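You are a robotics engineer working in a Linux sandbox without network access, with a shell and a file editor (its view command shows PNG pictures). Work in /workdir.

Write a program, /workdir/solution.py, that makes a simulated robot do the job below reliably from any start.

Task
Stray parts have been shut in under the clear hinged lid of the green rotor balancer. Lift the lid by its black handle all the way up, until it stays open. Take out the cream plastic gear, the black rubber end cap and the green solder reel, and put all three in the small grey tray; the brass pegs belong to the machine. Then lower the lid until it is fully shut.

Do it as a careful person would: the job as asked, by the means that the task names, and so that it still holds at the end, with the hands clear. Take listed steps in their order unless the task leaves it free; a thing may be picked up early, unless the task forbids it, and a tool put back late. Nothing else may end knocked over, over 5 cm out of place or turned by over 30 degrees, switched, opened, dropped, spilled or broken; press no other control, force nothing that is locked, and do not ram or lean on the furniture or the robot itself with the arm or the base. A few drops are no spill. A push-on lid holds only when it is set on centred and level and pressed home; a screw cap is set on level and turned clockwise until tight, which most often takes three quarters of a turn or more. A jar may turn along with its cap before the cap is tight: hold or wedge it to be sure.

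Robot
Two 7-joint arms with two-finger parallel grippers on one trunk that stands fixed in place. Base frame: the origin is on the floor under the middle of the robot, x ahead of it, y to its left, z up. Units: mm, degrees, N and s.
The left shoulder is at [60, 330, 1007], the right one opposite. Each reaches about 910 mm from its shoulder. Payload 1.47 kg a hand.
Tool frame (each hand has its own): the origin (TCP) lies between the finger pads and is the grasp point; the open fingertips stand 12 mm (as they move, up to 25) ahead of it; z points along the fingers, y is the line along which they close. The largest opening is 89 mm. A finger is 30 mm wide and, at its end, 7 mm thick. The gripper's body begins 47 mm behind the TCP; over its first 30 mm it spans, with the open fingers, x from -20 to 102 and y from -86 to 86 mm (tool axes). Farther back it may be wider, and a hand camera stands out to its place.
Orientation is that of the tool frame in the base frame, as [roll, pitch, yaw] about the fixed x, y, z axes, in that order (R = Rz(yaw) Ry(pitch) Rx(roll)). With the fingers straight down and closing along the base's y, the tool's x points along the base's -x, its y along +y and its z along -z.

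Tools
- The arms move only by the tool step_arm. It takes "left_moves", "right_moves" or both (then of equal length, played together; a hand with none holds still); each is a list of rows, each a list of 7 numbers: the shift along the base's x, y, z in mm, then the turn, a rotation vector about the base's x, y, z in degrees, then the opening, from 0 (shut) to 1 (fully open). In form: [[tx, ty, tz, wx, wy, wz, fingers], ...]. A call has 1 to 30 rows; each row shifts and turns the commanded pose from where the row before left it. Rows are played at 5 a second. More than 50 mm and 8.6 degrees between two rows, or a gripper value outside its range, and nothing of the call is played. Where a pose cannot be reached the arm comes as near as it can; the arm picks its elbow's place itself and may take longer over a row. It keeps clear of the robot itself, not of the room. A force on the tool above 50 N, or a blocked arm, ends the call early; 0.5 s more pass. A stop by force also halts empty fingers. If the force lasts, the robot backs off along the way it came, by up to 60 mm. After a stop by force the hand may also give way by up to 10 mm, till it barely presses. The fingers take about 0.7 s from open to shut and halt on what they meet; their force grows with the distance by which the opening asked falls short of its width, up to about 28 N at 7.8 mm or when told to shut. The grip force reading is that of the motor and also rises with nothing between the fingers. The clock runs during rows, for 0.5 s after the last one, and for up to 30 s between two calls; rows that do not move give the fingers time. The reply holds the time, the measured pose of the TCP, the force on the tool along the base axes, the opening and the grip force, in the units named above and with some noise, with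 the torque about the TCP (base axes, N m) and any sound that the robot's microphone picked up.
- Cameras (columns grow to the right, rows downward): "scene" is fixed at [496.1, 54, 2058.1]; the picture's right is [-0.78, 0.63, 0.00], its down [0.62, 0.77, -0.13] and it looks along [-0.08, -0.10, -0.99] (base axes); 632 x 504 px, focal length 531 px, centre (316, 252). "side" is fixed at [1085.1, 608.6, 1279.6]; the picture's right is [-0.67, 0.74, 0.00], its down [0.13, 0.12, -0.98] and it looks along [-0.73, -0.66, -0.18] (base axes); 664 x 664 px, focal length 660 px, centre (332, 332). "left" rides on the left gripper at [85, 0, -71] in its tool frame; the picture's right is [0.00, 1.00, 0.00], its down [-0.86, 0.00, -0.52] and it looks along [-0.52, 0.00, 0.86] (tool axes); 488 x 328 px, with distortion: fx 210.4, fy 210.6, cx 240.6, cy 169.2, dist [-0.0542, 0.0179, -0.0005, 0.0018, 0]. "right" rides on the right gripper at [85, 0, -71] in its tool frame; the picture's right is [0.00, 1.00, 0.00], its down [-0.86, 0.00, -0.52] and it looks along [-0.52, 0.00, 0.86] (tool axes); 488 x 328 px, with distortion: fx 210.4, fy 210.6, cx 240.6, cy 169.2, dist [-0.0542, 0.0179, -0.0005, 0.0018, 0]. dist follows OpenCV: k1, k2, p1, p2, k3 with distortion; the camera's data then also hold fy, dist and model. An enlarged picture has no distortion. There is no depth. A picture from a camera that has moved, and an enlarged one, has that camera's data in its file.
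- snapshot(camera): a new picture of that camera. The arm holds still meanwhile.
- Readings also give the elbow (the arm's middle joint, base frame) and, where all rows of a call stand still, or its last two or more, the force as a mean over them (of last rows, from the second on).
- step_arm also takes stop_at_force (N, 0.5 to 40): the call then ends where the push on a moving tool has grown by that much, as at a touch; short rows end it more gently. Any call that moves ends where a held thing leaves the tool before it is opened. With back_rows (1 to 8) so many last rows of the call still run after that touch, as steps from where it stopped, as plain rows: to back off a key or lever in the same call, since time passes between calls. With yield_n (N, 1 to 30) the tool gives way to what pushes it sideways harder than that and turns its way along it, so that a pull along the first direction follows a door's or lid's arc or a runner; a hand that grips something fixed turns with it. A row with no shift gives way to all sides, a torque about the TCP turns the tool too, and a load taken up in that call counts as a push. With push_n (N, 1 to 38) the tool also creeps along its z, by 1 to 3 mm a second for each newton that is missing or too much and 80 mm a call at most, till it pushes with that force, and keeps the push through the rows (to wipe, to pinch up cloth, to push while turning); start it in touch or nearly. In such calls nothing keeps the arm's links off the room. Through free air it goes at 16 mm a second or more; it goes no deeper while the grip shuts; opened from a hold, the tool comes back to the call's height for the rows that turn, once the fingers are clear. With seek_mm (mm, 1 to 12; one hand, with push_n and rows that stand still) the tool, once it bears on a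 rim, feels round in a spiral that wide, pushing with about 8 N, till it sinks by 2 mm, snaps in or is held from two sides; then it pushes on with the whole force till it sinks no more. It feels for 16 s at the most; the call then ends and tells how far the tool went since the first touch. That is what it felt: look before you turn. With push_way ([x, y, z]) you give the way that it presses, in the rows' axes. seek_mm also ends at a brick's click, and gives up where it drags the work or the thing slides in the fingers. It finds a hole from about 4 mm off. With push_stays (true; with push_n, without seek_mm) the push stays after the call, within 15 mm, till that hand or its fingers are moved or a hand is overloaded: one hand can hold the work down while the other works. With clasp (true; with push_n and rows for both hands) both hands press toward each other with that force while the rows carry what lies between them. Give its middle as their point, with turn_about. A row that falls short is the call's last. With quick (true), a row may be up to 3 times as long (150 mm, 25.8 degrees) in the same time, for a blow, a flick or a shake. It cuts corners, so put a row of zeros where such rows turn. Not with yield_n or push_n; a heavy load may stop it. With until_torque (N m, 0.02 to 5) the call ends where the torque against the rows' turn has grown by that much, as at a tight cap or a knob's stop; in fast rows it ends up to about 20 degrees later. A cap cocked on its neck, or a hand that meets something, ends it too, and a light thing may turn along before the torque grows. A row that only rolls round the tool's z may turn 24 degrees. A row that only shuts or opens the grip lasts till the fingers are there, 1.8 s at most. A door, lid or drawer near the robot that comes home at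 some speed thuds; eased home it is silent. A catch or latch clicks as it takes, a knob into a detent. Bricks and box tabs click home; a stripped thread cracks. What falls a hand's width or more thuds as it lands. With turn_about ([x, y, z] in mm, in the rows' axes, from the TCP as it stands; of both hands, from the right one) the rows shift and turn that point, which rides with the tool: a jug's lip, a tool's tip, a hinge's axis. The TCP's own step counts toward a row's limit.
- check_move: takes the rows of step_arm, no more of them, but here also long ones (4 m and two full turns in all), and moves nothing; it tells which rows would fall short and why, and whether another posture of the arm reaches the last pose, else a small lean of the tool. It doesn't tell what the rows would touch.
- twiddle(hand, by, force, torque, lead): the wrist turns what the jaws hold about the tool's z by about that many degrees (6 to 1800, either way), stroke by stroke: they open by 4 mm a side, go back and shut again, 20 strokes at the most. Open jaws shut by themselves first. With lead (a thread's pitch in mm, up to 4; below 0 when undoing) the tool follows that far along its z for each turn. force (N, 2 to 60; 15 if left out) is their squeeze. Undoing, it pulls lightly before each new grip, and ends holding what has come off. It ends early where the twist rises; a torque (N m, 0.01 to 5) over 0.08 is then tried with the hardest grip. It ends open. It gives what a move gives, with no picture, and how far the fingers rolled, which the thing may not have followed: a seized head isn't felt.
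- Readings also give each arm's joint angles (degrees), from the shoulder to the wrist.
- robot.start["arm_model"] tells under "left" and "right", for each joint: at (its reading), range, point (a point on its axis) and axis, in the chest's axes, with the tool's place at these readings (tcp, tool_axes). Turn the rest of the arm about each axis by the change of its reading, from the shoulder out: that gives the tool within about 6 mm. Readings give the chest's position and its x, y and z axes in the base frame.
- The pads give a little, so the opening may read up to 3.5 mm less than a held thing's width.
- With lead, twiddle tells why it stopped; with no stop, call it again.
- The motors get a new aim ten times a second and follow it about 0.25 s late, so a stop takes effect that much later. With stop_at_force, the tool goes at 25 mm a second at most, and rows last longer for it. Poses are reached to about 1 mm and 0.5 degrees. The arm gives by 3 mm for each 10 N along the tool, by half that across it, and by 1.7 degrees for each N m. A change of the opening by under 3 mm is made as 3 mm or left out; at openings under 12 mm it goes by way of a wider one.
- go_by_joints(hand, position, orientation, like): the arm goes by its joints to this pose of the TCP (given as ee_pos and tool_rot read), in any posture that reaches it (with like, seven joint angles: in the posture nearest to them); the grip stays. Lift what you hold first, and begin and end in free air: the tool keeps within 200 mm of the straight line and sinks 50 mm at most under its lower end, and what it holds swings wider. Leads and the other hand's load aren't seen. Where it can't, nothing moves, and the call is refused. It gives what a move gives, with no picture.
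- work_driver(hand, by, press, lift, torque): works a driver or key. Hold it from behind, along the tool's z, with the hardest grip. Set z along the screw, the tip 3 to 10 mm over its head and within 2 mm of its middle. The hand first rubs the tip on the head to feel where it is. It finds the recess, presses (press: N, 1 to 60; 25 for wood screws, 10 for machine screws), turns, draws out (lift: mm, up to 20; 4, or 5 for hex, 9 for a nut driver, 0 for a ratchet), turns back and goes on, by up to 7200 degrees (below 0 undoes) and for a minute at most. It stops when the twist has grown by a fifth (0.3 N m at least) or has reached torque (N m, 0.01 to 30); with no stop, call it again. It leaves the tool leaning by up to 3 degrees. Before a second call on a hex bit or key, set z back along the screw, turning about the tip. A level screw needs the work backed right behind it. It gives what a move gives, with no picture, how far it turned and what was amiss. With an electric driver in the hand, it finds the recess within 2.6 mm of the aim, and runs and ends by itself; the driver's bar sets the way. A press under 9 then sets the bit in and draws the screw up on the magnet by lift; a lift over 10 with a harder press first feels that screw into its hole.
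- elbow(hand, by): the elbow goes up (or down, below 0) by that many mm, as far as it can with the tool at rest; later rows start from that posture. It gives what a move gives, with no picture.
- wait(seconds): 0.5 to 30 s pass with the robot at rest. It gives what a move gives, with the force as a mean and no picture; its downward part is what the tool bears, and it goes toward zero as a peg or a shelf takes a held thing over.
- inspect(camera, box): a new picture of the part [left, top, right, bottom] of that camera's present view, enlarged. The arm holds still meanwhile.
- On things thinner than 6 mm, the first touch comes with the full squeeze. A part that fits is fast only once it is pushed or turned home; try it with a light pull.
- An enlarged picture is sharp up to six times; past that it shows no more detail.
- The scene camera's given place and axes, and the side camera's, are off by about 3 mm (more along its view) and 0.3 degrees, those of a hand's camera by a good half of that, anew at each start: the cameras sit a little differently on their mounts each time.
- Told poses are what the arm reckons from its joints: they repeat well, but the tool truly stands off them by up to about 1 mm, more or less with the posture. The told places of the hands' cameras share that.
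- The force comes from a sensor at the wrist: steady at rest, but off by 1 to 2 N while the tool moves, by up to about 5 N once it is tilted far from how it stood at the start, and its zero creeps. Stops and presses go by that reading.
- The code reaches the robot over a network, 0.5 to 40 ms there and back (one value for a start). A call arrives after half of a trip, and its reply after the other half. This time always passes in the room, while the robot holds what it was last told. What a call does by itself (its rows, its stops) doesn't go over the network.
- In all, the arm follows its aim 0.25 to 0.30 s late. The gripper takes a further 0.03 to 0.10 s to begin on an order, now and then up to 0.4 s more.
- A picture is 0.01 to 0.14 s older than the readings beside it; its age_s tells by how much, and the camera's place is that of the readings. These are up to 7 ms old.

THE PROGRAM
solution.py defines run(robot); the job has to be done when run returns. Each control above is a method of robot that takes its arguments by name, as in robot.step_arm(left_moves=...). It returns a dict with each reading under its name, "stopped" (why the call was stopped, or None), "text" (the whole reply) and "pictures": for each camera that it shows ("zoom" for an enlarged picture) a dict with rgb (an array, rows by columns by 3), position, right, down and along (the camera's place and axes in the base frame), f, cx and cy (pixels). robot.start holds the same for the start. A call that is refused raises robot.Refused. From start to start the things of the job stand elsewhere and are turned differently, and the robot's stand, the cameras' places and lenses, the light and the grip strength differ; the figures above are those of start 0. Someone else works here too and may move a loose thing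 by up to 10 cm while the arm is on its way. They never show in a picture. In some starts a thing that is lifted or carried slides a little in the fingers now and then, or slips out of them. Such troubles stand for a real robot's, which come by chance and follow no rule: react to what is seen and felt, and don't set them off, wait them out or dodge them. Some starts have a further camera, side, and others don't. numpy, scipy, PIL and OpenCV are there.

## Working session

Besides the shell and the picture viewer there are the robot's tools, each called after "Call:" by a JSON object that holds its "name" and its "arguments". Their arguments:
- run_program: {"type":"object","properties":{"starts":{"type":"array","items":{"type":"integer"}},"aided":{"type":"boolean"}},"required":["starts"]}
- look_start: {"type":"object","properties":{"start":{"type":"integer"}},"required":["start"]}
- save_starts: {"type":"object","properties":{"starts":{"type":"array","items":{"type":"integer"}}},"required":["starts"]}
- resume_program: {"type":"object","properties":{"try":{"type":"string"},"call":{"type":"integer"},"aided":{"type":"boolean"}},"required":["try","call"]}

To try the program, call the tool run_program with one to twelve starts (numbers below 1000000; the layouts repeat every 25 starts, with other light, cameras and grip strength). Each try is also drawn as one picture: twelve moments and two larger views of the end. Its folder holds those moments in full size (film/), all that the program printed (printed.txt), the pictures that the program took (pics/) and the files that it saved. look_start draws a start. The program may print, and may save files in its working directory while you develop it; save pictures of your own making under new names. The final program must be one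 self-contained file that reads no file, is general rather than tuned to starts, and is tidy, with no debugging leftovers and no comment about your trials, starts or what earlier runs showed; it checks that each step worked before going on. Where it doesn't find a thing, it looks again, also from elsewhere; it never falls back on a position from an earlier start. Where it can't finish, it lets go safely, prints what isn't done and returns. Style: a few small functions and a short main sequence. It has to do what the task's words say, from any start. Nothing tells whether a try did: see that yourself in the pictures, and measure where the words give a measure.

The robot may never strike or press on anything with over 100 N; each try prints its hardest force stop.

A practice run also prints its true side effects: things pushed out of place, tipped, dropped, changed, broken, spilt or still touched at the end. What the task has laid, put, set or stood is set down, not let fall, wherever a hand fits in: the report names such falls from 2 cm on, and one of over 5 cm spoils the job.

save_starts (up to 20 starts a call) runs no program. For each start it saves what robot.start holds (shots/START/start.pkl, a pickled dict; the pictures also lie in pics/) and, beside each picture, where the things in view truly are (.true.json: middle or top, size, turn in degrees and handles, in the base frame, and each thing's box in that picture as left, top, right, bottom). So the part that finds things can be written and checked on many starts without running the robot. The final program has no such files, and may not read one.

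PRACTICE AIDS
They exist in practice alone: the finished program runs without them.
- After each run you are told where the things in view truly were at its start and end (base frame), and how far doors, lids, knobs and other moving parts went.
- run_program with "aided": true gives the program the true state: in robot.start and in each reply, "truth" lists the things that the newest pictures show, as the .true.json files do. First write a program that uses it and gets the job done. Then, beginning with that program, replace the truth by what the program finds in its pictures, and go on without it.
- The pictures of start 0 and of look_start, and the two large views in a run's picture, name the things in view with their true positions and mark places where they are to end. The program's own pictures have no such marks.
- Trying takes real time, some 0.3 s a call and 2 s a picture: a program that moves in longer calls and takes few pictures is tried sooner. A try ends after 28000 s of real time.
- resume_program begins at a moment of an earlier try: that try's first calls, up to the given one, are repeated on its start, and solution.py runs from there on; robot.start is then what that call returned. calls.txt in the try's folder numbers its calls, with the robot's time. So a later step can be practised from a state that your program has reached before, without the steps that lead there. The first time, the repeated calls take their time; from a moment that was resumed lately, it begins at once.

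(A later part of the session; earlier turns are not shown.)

View /workdir/dev/m2.png

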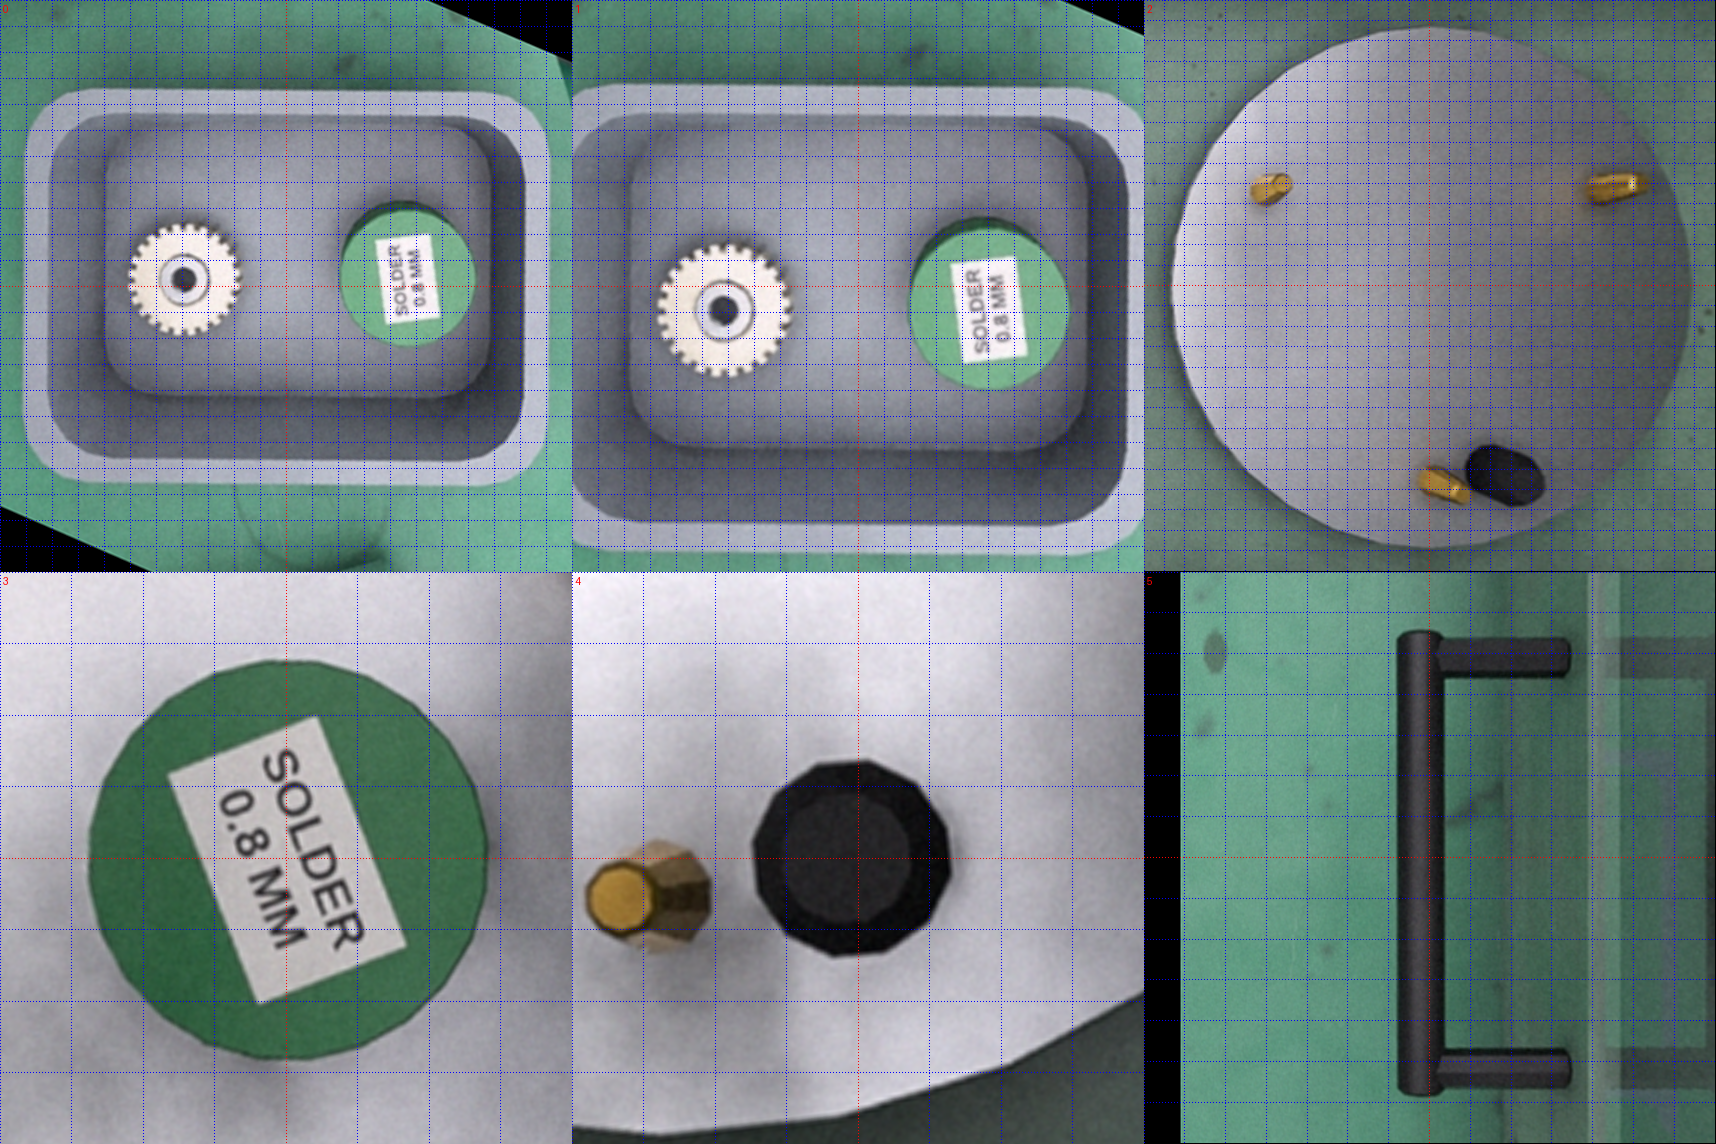

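Call:
{"name": "run_program", "arguments": {"starts": [0,1,5,6,10,12], "aided": true}}

```text
start 0: the program ran to its end; ended at 227 s after 143 calls; force stops 0; side effects: none; picture: runs/009_start0/film.png
truly, at the start (base frame, mm): rotor balancer guard middle [580.0, -180.0, 983.0], turned to -0.0 degrees (shut 0.0, open 95.0); nylon planet gear middle [626.0, -162.0, 872.0], turned 164.0 degrees; parts tray middle [576.0, 151.0, 826.0], turned -52.0 degrees; axle end cap middle [664.0, -258.0, 878.0], turned 106.0 degrees; solder reel middle [589.0, -244.0, 881.0], turned -166.0 degrees; gauss meter probe arm middle [667.0, 450.0, 1096.0], turned to 75.0 degrees (shut 0.0, open 75.0); rotor balancer power switch middle [478.0, -429.0, 870.0], turned to -0.0 degrees (shut 0.0, open 90.0); rotor balancer start button middle [483.0, -505.0, 870.0], slid to -0.0 (shut 0.0, open 4.0)
truly, at the end (base frame, mm): rotor balancer guard middle [580.0, -180.0, 983.0], turned to -0.0 degrees (shut 0.0, open 95.0); nylon planet gear middle [606.0, 112.0, 812.0], turned 111.0 degrees; parts tray middle [576.0, 151.0, 826.0], turned -52.0 degrees; axle end cap middle [583.0, 151.0, 817.0], turned -132.0 degrees; solder reel middle [554.0, 188.0, 820.0], turned -40.0 degrees; rotor balancer power switch middle [478.0, -429.0, 870.0], turned to -0.0 degrees (shut 0.0, open 90.0); rotor balancer spindle middle [610.0, -180.0, 860.0], turned to 0.0 degrees (shut 0.0, open 360.0); rotor balancer start button middle [483.0, -505.0, 870.0], slid to -0.0 (shut 0.0, open 4.0); magnetiser fire button middle [463.0, 661.0, 955.0], slid to -0.0 (shut 0.0, open 4.0); rotor bench rules drawer middle [473.0, -261.0, 686.0], slid to 0.0 (shut 0.0, open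 332.0); magnetiser charge button middle [463.0, 727.0, 955.0], slid to -0.0 (shut 0.0, open 4.0)
truly, parts that move: rotor balancer guard turns from 0 (shut) to 95 (open) degrees: -0 at the start, -0 to 95 on the way, -0 at the end; gauss meter probe arm turns from 0 (shut) to 75 (open) degrees: 75 at the start, 75 to 75 on the way, 75 at the end; rotor balancer power switch turns from 0 (shut) to 90 (open) degrees: -0 at the start, -0 to -0 on the way, -0 at the end; rotor balancer start button slides from 0 (shut) to 4 (open) mm: -0 at the start, -0 to -0 on the way, -0 at the end; magnetiser fire button slides from 0 (shut) to 4 (open) mm: -0 at the start, -0 to -0 on the way, -0 at the end; magnetiser charge button slides from 0 (shut) to 4 (open) mm: -0 at the start, -0 to -0 on the way, -0 at the end; rotor balancer spindle turns from 0 (shut) to 360 (open) degrees: 0 at the start, 0 to 0 on the way, 0 at the end; rotor bench rules drawer slides from 0 (shut) to 332 (open) mm: 0 at the start, 0 to 0 on the way, 0 at the end

start 1: the program ran to its end; ended at 246 s after 161 calls; force stops 0; side effects: none; picture: runs/009_start1/film.png
truly, at the start (base frame, mm): rotor balancer guard middle [580.0, -30.0, 983.0], turned to -0.0 degrees (shut 0.0, open 95.0); nylon planet gear middle [513.0, -15.0, 872.0], turned 47.0 degrees; parts tray middle [590.0, 258.0, 826.0], turned -171.0 degrees; axle end cap middle [574.0, -97.0, 878.0], turned -116.0 degrees; solder reel middle [688.0, -59.0, 881.0], turned -34.0 degrees; rotor balancer start button middle [483.0, -355.0, 870.0], slid to -0.0 (shut 0.0, open 4.0); rotor balancer power switch middle [478.0, -279.0, 870.0], turned to -0.0 degrees (shut 0.0, open 90.0); rotor balancer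 stop button middle [483.0, -426.0, 870.0], slid to -0.0 (shut 0.0, open 4.0)
truly, at the end (base frame, mm): rotor balancer guard middle [580.0, -30.0, 983.0], turned to -0.0 degrees (shut 0.0, open 95.0); nylon planet gear middle [612.0, 273.0, 811.0], turned 68.0 degrees; parts tray middle [590.0, 258.0, 826.0], turned -171.0 degrees; axle end cap middle [601.0, 235.0, 817.0], turned -86.0 degrees; solder reel middle [542.0, 251.0, 819.0], turned -46.0 degrees; rotor balancer power switch middle [478.0, -279.0, 870.0], turned to -0.0 degrees (shut 0.0, open 90.0); rotor balancer spindle middle [610.0, -30.0, 860.0], turned to 0.1 degrees (shut 0.0, open 360.0); rotor balancer start button middle [483.0, -355.0, 870.0], slid to -0.0 (shut 0.0, open 4.0); rotor bench rules drawer middle [473.0, -111.0, 686.0], slid to 0.0 (shut 0.0, open 332.0)
truly, parts that move: rotor balancer guard turns from 0 (shut) to 95 (open) degrees: -0 at the start, -0 to 95 on the way, -0 at the end; rotor balancer start button slides from 0 (shut) to 4 (open) mm: -0 at the start, -0 to -0 on the way, -0 at the end; rotor balancer power switch turns from 0 (shut) to 90 (open) degrees: -0 at the start, -0 to -0 on the way, -0 at the end; rotor balancer stop button slides from 0 (shut) to 4 (open) mm: -0 at the start, -0 to -0 on the way, -0 at the end; rotor balancer spindle turns from 0 (shut) to 360 (open) degrees: 0 at the start, 0 to 0.1 on the way, 0.1 at the end; rotor bench rules drawer slides from 0 (shut) to 332 (open) mm: 0 at the start, 0 to 0 on the way, 0 at the end; gauss meter zero button slides from 0 (shut) to 4 (open) mm: -0 at the start, -0 to -0 on the way, -0 at the end; gauss meter power switch turns from 0 (shut) to 90 (open) degrees: -0 at the start, -0 to -0 on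 the way, -0 at the end

start 5: the program ran to its end; ended at 266 s after 179 calls; force stops 0; side effects: none; picture: runs/009_start5/film.png
truly, at the start (base frame, mm): rotor balancer guard middle [630.0, -30.0, 983.0], turned to -0.0 degrees (shut 0.0, open 95.0); nylon planet gear middle [575.0, -29.0, 872.0], turned -42.0 degrees; parts tray middle [526.0, 277.0, 825.0], turned -175.0 degrees; axle end cap middle [665.0, -68.0, 878.0], turned -151.0 degrees; solder reel middle [703.0, 14.0, 881.0], turned -8.0 degrees; rotor balancer power switch middle [528.0, -279.0, 870.0], turned to -0.0 degrees (shut 0.0, open 90.0); rotor balancer start button middle [533.0, -355.0, 870.0], slid to -0.0 (shut 0.0, open 4.0); rotor balancer stop button middle [533.0, -426.0, 870.0], slid to -0.0 (shut 0.0, open 4.0)
truly, at the end (base frame, mm): rotor balancer guard middle [630.0, -30.0, 983.0], turned to -0.0 degrees (shut 0.0, open 95.0); nylon planet gear middle [561.0, 287.0, 810.0], turned -32.0 degrees; parts tray middle [526.0, 277.0, 825.0], turned -175.0 degrees; axle end cap middle [566.0, 244.0, 816.0], turned -76.0 degrees; solder reel middle [478.0, 273.0, 819.0], turned -33.0 degrees; rotor balancer power switch middle [528.0, -279.0, 870.0], turned to -0.0 degrees (shut 0.0, open 90.0); rotor balancer spindle middle [660.0, -30.0, 860.0], turned to -0.1 degrees (shut 0.0, open 360.0); rotor balancer start button middle [533.0, -355.0, 870.0], slid to -0.0 (shut 0.0, open 4.0); rotor bench rules drawer middle [523.0, -111.0, 686.0], slid to 0.0 (shut 0.0, open 332.0)
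truly, parts that move: rotor balancer guard turns from 0 (shut) to 95 (open) degrees: -0 at the start, -0 to 95 on the way, -0 at the end; rotor balancer power switch turns from 0 (shut) to 90 (open) degrees: -0 at the start, -0 to -0 on the way, -0 at the end; rotor balancer start button slides from 0 (shut) to 4 (open) mm: -0 at the start, -0 to -0 on the way, -0 at the end; rotor balancer stop button slides from 0 (shut) to 4 (open) mm: -0 at the start, -0 to -0 on the way, -0 at the end; rotor balancer spindle turns from 0 (shut) to 360 (open) degrees: 0 at the start, -0.1 to 0 on the way, -0.1 at the end; rotor bench rules drawer slides from 0 (shut) to 332 (open) mm: 0 at the start, 0 to 0 on the way, 0 at the end; gauss meter zero button slides from 0 (shut) to 4 (open) mm: -0 at the start, -0 to -0 on the way, -0 at the end; gauss meter power switch turns from 0 (shut) to 90 (open) degrees: -0 at the start, -0 to -0 on the way, -0 at the end

start 6: the program ran to its end; ended at 254 s after 161 calls; force stops 0; side effects: none; picture: runs/009_start6/film.png
truly, at the start (base frame, mm): rotor balancer guard middle [580.0, -80.0, 983.0], turned to -0.0 degrees (shut 0.0, open 95.0); nylon planet gear middle [525.0, -71.0, 872.0], turned 139.0 degrees; parts tray middle [391.0, 322.0, 825.0], turned 58.0 degrees; axle end cap middle [589.0, -173.0, 878.0], turned 129.0 degrees; solder reel middle [659.0, -88.0, 881.0], turned 21.0 degrees; rotor balancer power switch middle [478.0, -329.0, 870.0], turned to -0.0 degrees (shut 0.0, open 90.0); rotor balancer start button middle [483.0, -405.0, 870.0], slid to -0.0 (shut 0.0, open 4.0); rotor balancer stop button middle [483.0, -476.0, 870.0], slid to -0.0 (shut 0.0, open 4.0); gauss meter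 probe arm middle [667.0, 550.0, 1096.0], turned to 75.0 degrees (shut 0.0, open 75.0)
truly, at the end (base frame, mm): rotor balancer guard middle [580.0, -80.0, 983.0], turned to -0.0 degrees (shut 0.0, open 95.0); nylon planet gear middle [413.0, 366.0, 810.0], turned 154.0 degrees; parts tray middle [391.0, 322.0, 825.0], turned 58.0 degrees; axle end cap middle [395.0, 327.0, 816.0], turned -163.0 degrees; solder reel middle [366.0, 281.0, 819.0], turned 65.0 degrees; rotor balancer power switch middle [478.0, -329.0, 870.0], turned to -0.0 degrees (shut 0.0, open 90.0); rotor balancer spindle middle [610.0, -80.0, 860.0], turned to 0.1 degrees (shut 0.0, open 360.0); rotor balancer start button middle [483.0, -405.0, 870.0], slid to -0.0 (shut 0.0, open 4.0); rotor bench rules drawer middle [473.0, -161.0, 686.0], slid to 0.0 (shut 0.0, open 332.0); magnetiser fire button middle [463.0, 761.0, 955.0], slid to -0.0 (shut 0.0, open 4.0)
truly, parts that move: rotor balancer guard turns from 0 (shut) to 95 (open) degrees: -0 at the start, -0 to 95 on the way, -0 at the end; rotor balancer power switch turns from 0 (shut) to 90 (open) degrees: -0 at the start, -0 to -0 on the way, -0 at the end; rotor balancer start button slides from 0 (shut) to 4 (open) mm: -0 at the start, -0 to -0 on the way, -0 at the end; rotor balancer stop button slides from 0 (shut) to 4 (open) mm: -0 at the start, -0 to -0 on the way, -0 at the end; gauss meter probe arm turns from 0 (shut) to 75 (open) degrees: 75 at the start, 75 to 75 on the way, 75 at the end; magnetiser fire button slides from 0 (shut) to 4 (open) mm: -0 at the start, -0 to -0 on the way, -0 at the end; rotor balancer spindle turns from 0 (shut) to 360 (open) degrees: -0 at the start, -0.1 to 0.1 on the way, 0.1 at the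 end; rotor bench rules drawer slides from 0 (shut) to 332 (open) mm: 0 at the start, 0 to 0 on the way, 0 at the end

start 10: the program ran to its end; ended at 246 s after 158 calls; force stops 0; side effects: none; picture: runs/009_start10/film.png
truly, at the start (base frame, mm): rotor balancer guard middle [680.0, -180.0, 983.0], turned to -0.0 degrees (shut 0.0, open 95.0); nylon planet gear middle [608.0, -169.0, 872.0], turned -170.0 degrees; parts tray middle [512.0, 193.0, 825.0], turned -174.0 degrees; axle end cap middle [772.0, -142.0, 878.0], turned -56.0 degrees; solder reel middle [719.0, -231.0, 881.0], turned -8.0 degrees; rotor balancer power switch middle [578.0, -429.0, 870.0], turned to -0.0 degrees (shut 0.0, open 90.0)
truly, at the end (base frame, mm): rotor balancer guard middle [680.0, -180.0, 983.0], turned to -0.0 degrees (shut 0.0, open 95.0); nylon planet gear middle [465.0, 187.0, 810.0], turned 167.0 degrees; parts tray middle [512.0, 193.0, 825.0], turned -174.0 degrees; axle end cap middle [491.0, 221.0, 816.0], turned 2.0 degrees; solder reel middle [548.0, 203.0, 819.0], turned -4.0 degrees; rotor balancer power switch middle [578.0, -429.0, 870.0], turned to -0.0 degrees (shut 0.0, open 90.0); rotor balancer spindle middle [710.0, -180.0, 860.0], turned to 0.4 degrees (shut 0.0, open 360.0); rotor balancer start button middle [583.0, -505.0, 870.0], slid to -0.0 (shut 0.0, open 4.0); rotor bench rules drawer middle [573.0, -261.0, 686.0], slid to 0.0 (shut 0.0, open 332.0)
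truly, parts that move: rotor balancer guard turns from 0 (shut) to 95 (open) degrees: -0 at the start, -0 to 87.8 on the way, -0 at the end; rotor balancer power switch turns from 0 (shut) to 90 (open) degrees: -0 at the start, -0 to -0 on the way, -0 at the end; rotor balancer spindle turns from 0 (shut) to 360 (open) degrees: -0 at the start, -0 to 0.4 on the way, 0.4 at the end; rotor balancer start button slides from 0 (shut) to 4 (open) mm: -0 at the start, -0 to -0 on the way, -0 at the end; rotor bench rules drawer slides from 0 (shut) to 332 (open) mm: 0 at the start, 0 to 0 on the way, 0 at the end; rotor balancer stop button slides from 0 (shut) to 4 (open) mm: -0 at the start, -0 to -0 on the way, -0 at the end; gauss meter zero button slides from 0 (shut) to 4 (open) mm: -0 at the start, -0 to -0 on the way, -0 at the end; gauss meter power switch turns from 0 (shut) to 90 (open) degrees: -0 at the start, -0 to -0 on the way, -0 at the end

start 12: the program ran to its end; ended at 286 s after 181 calls; force stops 0; side effects: none; picture: runs/009_start12/film.png
truly, at the start (base frame, mm): rotor balancer guard middle [580.0, -80.0, 983.0], turned to -0.0 degrees (shut 0.0, open 95.0); nylon planet gear middle [591.0, -23.0, 872.0], turned 140.0 degrees; parts tray middle [397.0, 316.0, 825.0], turned 166.0 degrees; axle end cap middle [659.0, -42.0, 878.0], turned -17.0 degrees; solder reel middle [690.0, -116.0, 881.0], turned -117.0 degrees; rotor balancer power switch middle [478.0, -329.0, 870.0], turned to -0.0 degrees (shut 0.0, open 90.0); rotor balancer start button middle [483.0, -405.0, 870.0], slid to -0.0 (shut 0.0, open 4.0); rotor balancer stop button middle [483.0, -476.0, 870.0], slid to -0.0 (shut 0.0, open 4.0); gauss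 meter probe arm middle [667.0, 550.0, 1096.0], turned to 75.0 degrees (shut 0.0, open 75.0)
truly, at the end (base frame, mm): rotor balancer guard middle [580.0, -80.0, 983.0], turned to -0.0 degrees (shut 0.0, open 95.0); nylon planet gear middle [349.0, 329.0, 810.0], turned 105.0 degrees; parts tray middle [397.0, 316.0, 825.0], turned 166.0 degrees; axle end cap middle [392.0, 318.0, 816.0], turned -55.0 degrees; solder reel middle [439.0, 312.0, 819.0], turned -120.0 degrees; rotor balancer power switch middle [478.0, -329.0, 870.0], turned to -0.0 degrees (shut 0.0, open 90.0); rotor balancer spindle middle [610.0, -80.0, 860.0], turned to 0.2 degrees (shut 0.0, open 360.0); rotor balancer start button middle [483.0, -405.0, 870.0], slid to -0.0 (shut 0.0, open 4.0); rotor bench rules drawer middle [473.0, -161.0, 686.0], slid to 0.0 (shut 0.0, open 332.0); magnetiser fire button middle [463.0, 761.0, 955.0], slid to -0.0 (shut 0.0, open 4.0)
truly, parts that move: rotor balancer guard turns from 0 (shut) to 95 (open) degrees: -0 at the start, -0 to 95 on the way, -0 at the end; rotor balancer power switch turns from 0 (shut) to 90 (open) degrees: -0 at the start, -0 to -0 on the way, -0 at the end; rotor balancer start button slides from 0 (shut) to 4 (open) mm: -0 at the start, -0 to -0 on the way, -0 at the end; rotor balancer stop button slides from 0 (shut) to 4 (open) mm: -0 at the start, -0 to -0 on the way, -0 at the end; gauss meter probe arm turns from 0 (shut) to 75 (open) degrees: 75 at the start, 75 to 75 on the way, 75 at the end; magnetiser fire button slides from 0 (shut) to 4 (open) mm: -0 at the start, -0 to -0 on the way, -0 at the end; rotor balancer spindle turns from 0 (shut) to 360 (open) degrees: 0 at the start, 0 to 0.4 on the way, 0.2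 at the end; rotor bench rules drawer slides from 0 (shut) to 332 (open) mm: 0 at the start, 0 to 0 on the way, 0 at the end
```

```bash
cd /workdir && ls dev runs && cat dev/core.py
```

```text
dev:
aided.py
base.py
core.py
geo.py
kin.py
m1.png
m2.png
mont.py
prof.py
rect.py
show.py
summ.py
zs.py

runs:
002_start5
003_start10
004_start10
005_start10
006_start10
007_start10
008_start8
009_start0
009_start1
009_start10
009_start12
009_start5
009_start6
import itertools
from collections import namedtuple

import cv2
import numpy as np
from scipy.spatial.transform import Rotation

X, Y, Z = np.eye(3)

# Sizes in mm. Places are in the machine's frame: its origin is on the bench under the
# middle of the shut lid's handle, x points to the hinge and z up.
BAR, BAR_LENGTH, BAR_RADIUS = np.array([0, 0, 105.]), 118, 6
LIP = np.array([40, 0, 53.])
HINGE, WIDE_OPEN = np.array([434, 0, 216.]), 95
DISC, DISC_RADIUS, DECK = np.array([218, 0, 66.]), 128, 50
PEG_CIRCLE, PEG_RADIUS, PEG_HEIGHT = 95, 6.5, 21
TRAY_HALF, TRAY_CORNER, TRAY_RIM, TRAY_FLOOR = np.array([95, 70.]), 28, 50, 4
SIZES = {"reel": (27, 30), "gear": (24, 12), "cap": (13, 24)}

Solid = namedtuple("Solid", "x y half_x half_y top bottom yaw corner wall", defaults=(0, 0, 0, 0))
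FIXED = [
    Solid(240, 0, 200, 180, DECK),
    Solid(*DISC[:2], DISC_RADIUS, DISC_RADIUS, DISC[2], corner=DISC_RADIUS),
    Solid(245, 171, 193, 9, 100), Solid(245, -171, 193, 9, 100),
    Solid(420, 171, 20, 9, 220), Solid(420, -171, 20, 9, 220),
    Solid(380, 178, 65, 5, 700, 205), Solid(380, -178, 65, 5, 700, 205),
    Solid(445, 0, 20, 180, 700),
    Solid(240, -330, 165, 128, 195),
    Solid(420, 372, 140, 108, 150),
]


class Trouble(Exception):
    """A step did not work and trying again did not help."""


def turn(x=0, y=0, z=0):
    return Rotation.from_euler("xyz", [x, y, z], degrees=True).as_matrix()


def unit(v):
    return v / np.linalg.norm(v, axis=-1, keepdims=True)


def span(low, high, step):
    return np.linspace(low, high, int(np.ceil(abs(high - low) / step)) + 1)


def grid(*axes):
    return np.stack(np.meshgrid(*axes, indexing="ij"), -1).reshape(-1, len(axes))


class Hand:
    """One arm with its camera; poses are (point, axes) in the frame (origin, axes)."""

    def __init__(self, robot, side):
        self.robot, self.side, self.reply = robot, side, robot.start
        self.origin, self.axes = np.zeros(3), np.eye(3)
        self.opening = min(self.gap, 89)
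        model = robot.start["arm_model"][side]
        joints, bend = np.array(model["point"]), np.array(model["axis"][3])
        self.base = joints[1] + robot.start["chest position"]
        self.length = sum(np.linalg.norm(np.cross(joints[3] - joints[i], bend)) for i in (1, 4))
        wrist = np.array(model["tool_axes"]) @ (joints[4] - model["tcp"])
        self.wrist_back, self.wrist_aside = -wrist[2], np.hypot(*wrist[:2])

    def read(self, name):
        return np.array(self.reply[f"{self.side}_{name}"])

    def local(self, point):
        return (point - self.origin) @ self.axes

    @property
    def pose(self):
        return self.local(self.read("ee_pos")), self.axes.T @ turn(*self.read("tool_rot"))

    @property
    def gap(self):
        return float(self.read("finger_gap"))

    @property
    def force(self):
        return self.read("wrist_force") @ self.axes

    def bearing(self, point):
        x, y, _ = point - self.local(self.base)
        return np.degrees(np.arctan2(y, x))

    def slack(self, point, axes):
        """By how much the arm is longer than these poses need."""
        flange = point - self.wrist_back * axes[..., 2] - self.local(self.base)
        along = (flange * axes[..., 2]).sum(-1)
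        aside = np.linalg.norm(np.cross(flange, axes[..., 2]), axis=-1)
        return self.length - np.hypot(along, aside - self.wrist_aside)

    def play(self, steps, **guard):
        """Play the steps and come to rest; tell whether nothing stopped them."""
        rows = [[*map(float, step), self.opening / 89] for step in [*steps, np.zeros(6), np.zeros(6)]]
        for first in range(0, len(rows), 30):
            self.reply = self.robot.step_arm(**{f"{self.side}_moves": rows[first:first + 30]}, **guard)
            if self.reply["stopped"]:
                self.reply = self.robot.wait(seconds=0.5)
                return False
        return True

    def move(self, *poses, step=35, start=None, **guard):
        steps = []
        for (p, a), (q, b) in itertools.pairwise([start or self.pose, *poses]):
            spin = Rotation.from_matrix(b @ a.T).as_rotvec(degrees=True)
            n = int(max(np.linalg.norm(q - p) / step, np.linalg.norm(spin) / 7)) + 1
            steps += [np.r_[self.axes @ (q - p), self.axes @ spin] / n] * n
        return self.play(steps, **guard)

    def shift(self, by, **options):
        point, axes = self.pose
        return self.move((point + by, axes), **options)

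    def grip(self, opening):
        self.opening = float(np.clip(opening, 0, 89))
        self.play([np.zeros(6)])
        return self.gap


# ---------------------------------------------------------------- the lid

def on_lid(point, angle):
    return HINGE + turn(y=angle) @ (point - HINGE)


def lid_pose(point, angle, pitch, ahead):
    """The tool pitched down, its jaws across the hinge's way, this far short of a point of the lid."""
    axes = turn(y=pitch) @ np.c_[Y, Z, X]
    return on_lid(point, angle) - ahead * axes[:, 2], axes


def bar_grip(angle):
    pitch = max(np.interp(angle, [0, 50, 85], [40, 25, 8]), angle - 78)
    return lid_pose(BAR - 22 * Y, angle, pitch, 10)


def bar_push(angle):
    axes = turn(y=-10) @ turn(z=10) @ np.c_[Z, -Y, X]
    return on_lid(BAR - 42 * Y, angle) + axes @ [4, 0, -32], axes


def lip_grip(angle):
    return lid_pose(LIP - 22 * Y, angle, angle - 90, 6)


def backed(pose, by):
    return pose[0] - by * pose[1][:, 2], pose[1]


def farthest(hand, pose_at):
    return next(a for a in span(WIDE_OPEN + 1.5, 0, 0.1) if hand.slack(*pose_at(a)) > 1.5)


def swing(hand, pose_at, start, end, step=2, **guard):
    """Follow the lid's arc in stages, giving way to what pushes across it."""
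    for a, b in itertools.pairwise(span(start, end, 8)):
        way = unit(pose_at(a + 0.1)[0] - pose_at(a)[0])
        give = 0.12 * (hand.force - way * (hand.force @ way))
        path = [pose_at(t) for t in span(a, b, step)]
        path = [(p + give * i / (len(path) - 1), axes) for i, (p, axes) in enumerate(path)]
        ok = hand.move(*path[1:], start=path[0], **guard)
        log(hand, f'swing {b:.1f} off {(hand.pose[0]-pose_at(b)[0]).round(1)}')
        if not ok:
            return False
    return True


# ---------------------------------------------------------------- planning

def outline(points, solid):
    """Distance, seen from above, from the solid's outline; below zero inside."""
    c, s = np.cos(np.radians(solid.yaw)), np.sin(np.radians(solid.yaw))
    x, y = points[..., 0] - solid.x, points[..., 1] - solid.y
    u = abs(c * x + s * y) - solid.half_x + solid.corner
    v = abs(c * y - s * x) - solid.half_y + solid.corner
    return np.hypot(u.clip(0), v.clip(0)) + np.maximum(u, v).clip(None, 0) - solid.corner


def distance(points, solids):
    nearest = np.full(points.shape[:-1], np.inf)
    for solid in solids:
        flat = outline(points, solid)
        if solid.wall:
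            flat = abs(flat + solid.wall / 2) - solid.wall / 2
        high = np.maximum(points[..., 2] - solid.top, solid.bottom - points[..., 2])
        nearest = np.minimum(nearest, np.hypot(flat.clip(0), high.clip(0)) + np.maximum(flat, high).clip(None, 0))
    return nearest


def fingertip(gap):
    return np.interp(gap, [0, 35, 60, 89], [25.5, 25, 21.5, 12.5])


def hand_shape(gap):
    """Points on the hand in tool axes, and the room that each one wants round it."""
    tip, y = fingertip(gap), gap / 2
    knuckle = [0, np.interp(gap, [0, 35, 89], [54, 69, 86]), np.interp(gap, [0, 35, 89], [-38, -46, -68])]
    finger = np.r_[grid(span(-15, 15, 5), [y, y + 7], [tip, tip - 8, tip - 18, tip - 30]),
                   grid([-8, 0, 8], [y + 13.5], [tip - 8, tip - 18, tip - 30, tip - 40]),
                   (np.linspace([0, y + 18, tip - 42], knuckle, 6) + 8 * np.array([[X], [-X]])).reshape(-1, 3)]
    body = np.r_[grid([-20, 0, 20], span(-51, 51, 17), [-47, -80]), grid([-55], [-17, 17], [-85, -125]),
                 grid([78, 95, 110], [-15, 15], [-66, -95]), grid([-40, 0, 40], [-45, 0, 45], [-150, -210, -280])]
    points = np.r_[finger, finger * [1, -1, 1], body]
    return points, np.where(points[:, 2] < -46, 6., 0)


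def clearance(points, axes, gap, solids):
    shape, room = hand_shape(gap)
    return (distance(points[:, None] + shape @ axes.transpose(0, 2, 1), solids) - room).min(1)


def downward(heading, tilt, roll=0):
    """Tool axes with the fingers down, leaning toward the heading, the camera on top."""
    angles = np.stack(np.broadcast_arrays(180 + roll, -tilt, heading), -1)
    return Rotation.from_euler("xyz", angles, degrees=True).as_matrix()


def post(centre, radius, top):
    return Solid(*centre[:2], radius, radius, top, corner=radius)


def part_solid(name, centre):
    return post(centre, SIZES[name][0], centre[2] + SIZES[name][1] / 2)


def hover(hand, point, axes, height=80):
    return point + height * Z - 35 * unit((point - hand.local(hand.base)) * [1, 1, 0]), axes


def in_reach(hand, points, axes, rise):
    return np.minimum(hand.slack(points + rise * Z, axes), hand.slack(*hover(hand, points, axes))) > 6


def plan_grasp(hand, name, centre, solids):
    radius, height = SIZES[name]
    rolls = [-16, -8, 0, 8, 16] if name == "cap" else [0]
    swivel, tilt, roll, shift = grid(span(-100, 100, 8), span(5, 35, 5), rolls, [-5, 0, 5]).T
    heading = hand.bearing(centre) + swivel
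    axes = downward(heading, tilt, roll)
    tips = grid([-15, 15], [-radius - 7, radius + 7], [fingertip(2 * radius)])
    ahead = np.c_[np.cos(np.radians(heading)), np.sin(np.radians(heading)), 0 * heading]
    points = centre + ahead * (shift + 0.2 * tilt)[:, None] - fingertip(2 * radius) * axes[:, :, 2]
    points[:, 2] = centre[2] - height / 2 + 2 - (axes[:, 2] @ tips.T).min(1)
    ok = in_reach(hand, points, axes, 35)
    points, axes = points[ok], axes[ok]
    cost = (0.012 * abs(swivel) + 0.06 * abs(tilt - 20) + 0.2 * abs(roll) + 0.2 * abs(shift))[ok]
    solids = [s for s in solids if s.top > centre[2] - height / 2 + 1]
    best = None
    for spare in (8, 5):
        room = np.minimum(*(clearance(points, axes, 2 * radius + more, solids) for more in (0, 2 * spare)))
        score = np.minimum(room, spare - 1) - cost
        i = score.argmax()
        if best is None or score[i] > best[0]:
            best = score[i], (points[i], axes[i]), 2 * (radius + spare), room[i], (swivel[ok][i], tilt[ok][i], roll[ok][i], shift[ok][i])
    return best


def tray_solid(centre, yaw):
    return Solid(*centre[:2], *TRAY_HALF, TRAY_RIM, yaw=yaw, corner=TRAY_CORNER, wall=13)


def plan_place(hand, name, held, level, tray, solids):
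    radius, height = SIZES[name]
    spots = grid(span(-66, 66, 6), span(-42, 42, 6), [TRAY_FLOOR + height / 2]) @ turn(z=tray.yaw).T + [tray.x, tray.y, 0]
    solids = [tray, *solids]
    free = distance(spots, solids) - radius
    spots, free = spots[free > 1], free[free > 1]
    index, swivel, tilt = grid(np.arange(len(spots)), span(-90, 90, 10), level + np.array([0, 8, 16, 24])).T
    spots, free = spots[index.astype(int)], free[index.astype(int)]
    axes = downward(hand.bearing(np.array([tray.x, tray.y, 0])) + swivel, tilt)
    points = spots - axes @ held
    ok = in_reach(hand, points, axes, 62) & (tilt <= 48)
    spots, points, axes = spots[ok], points[ok], axes[ok]
    near = [s for s in solids if outline(spots, s).min() < 200]
    room = np.minimum(free[ok], clearance(points, axes, 2 * radius + 8, near))
    aside = np.hypot(spots[:, 0] - tray.x, spots[:, 1] - tray.y)
    i = (np.minimum(room, 7) + 0.06 * aside - 0.006 * abs(swivel[ok]) - 0.12 * (tilt[ok] - level)).argmax()
    return (points[i], axes[i]), spots[i], room[i], (swivel[ok][i], tilt[ok][i])
```

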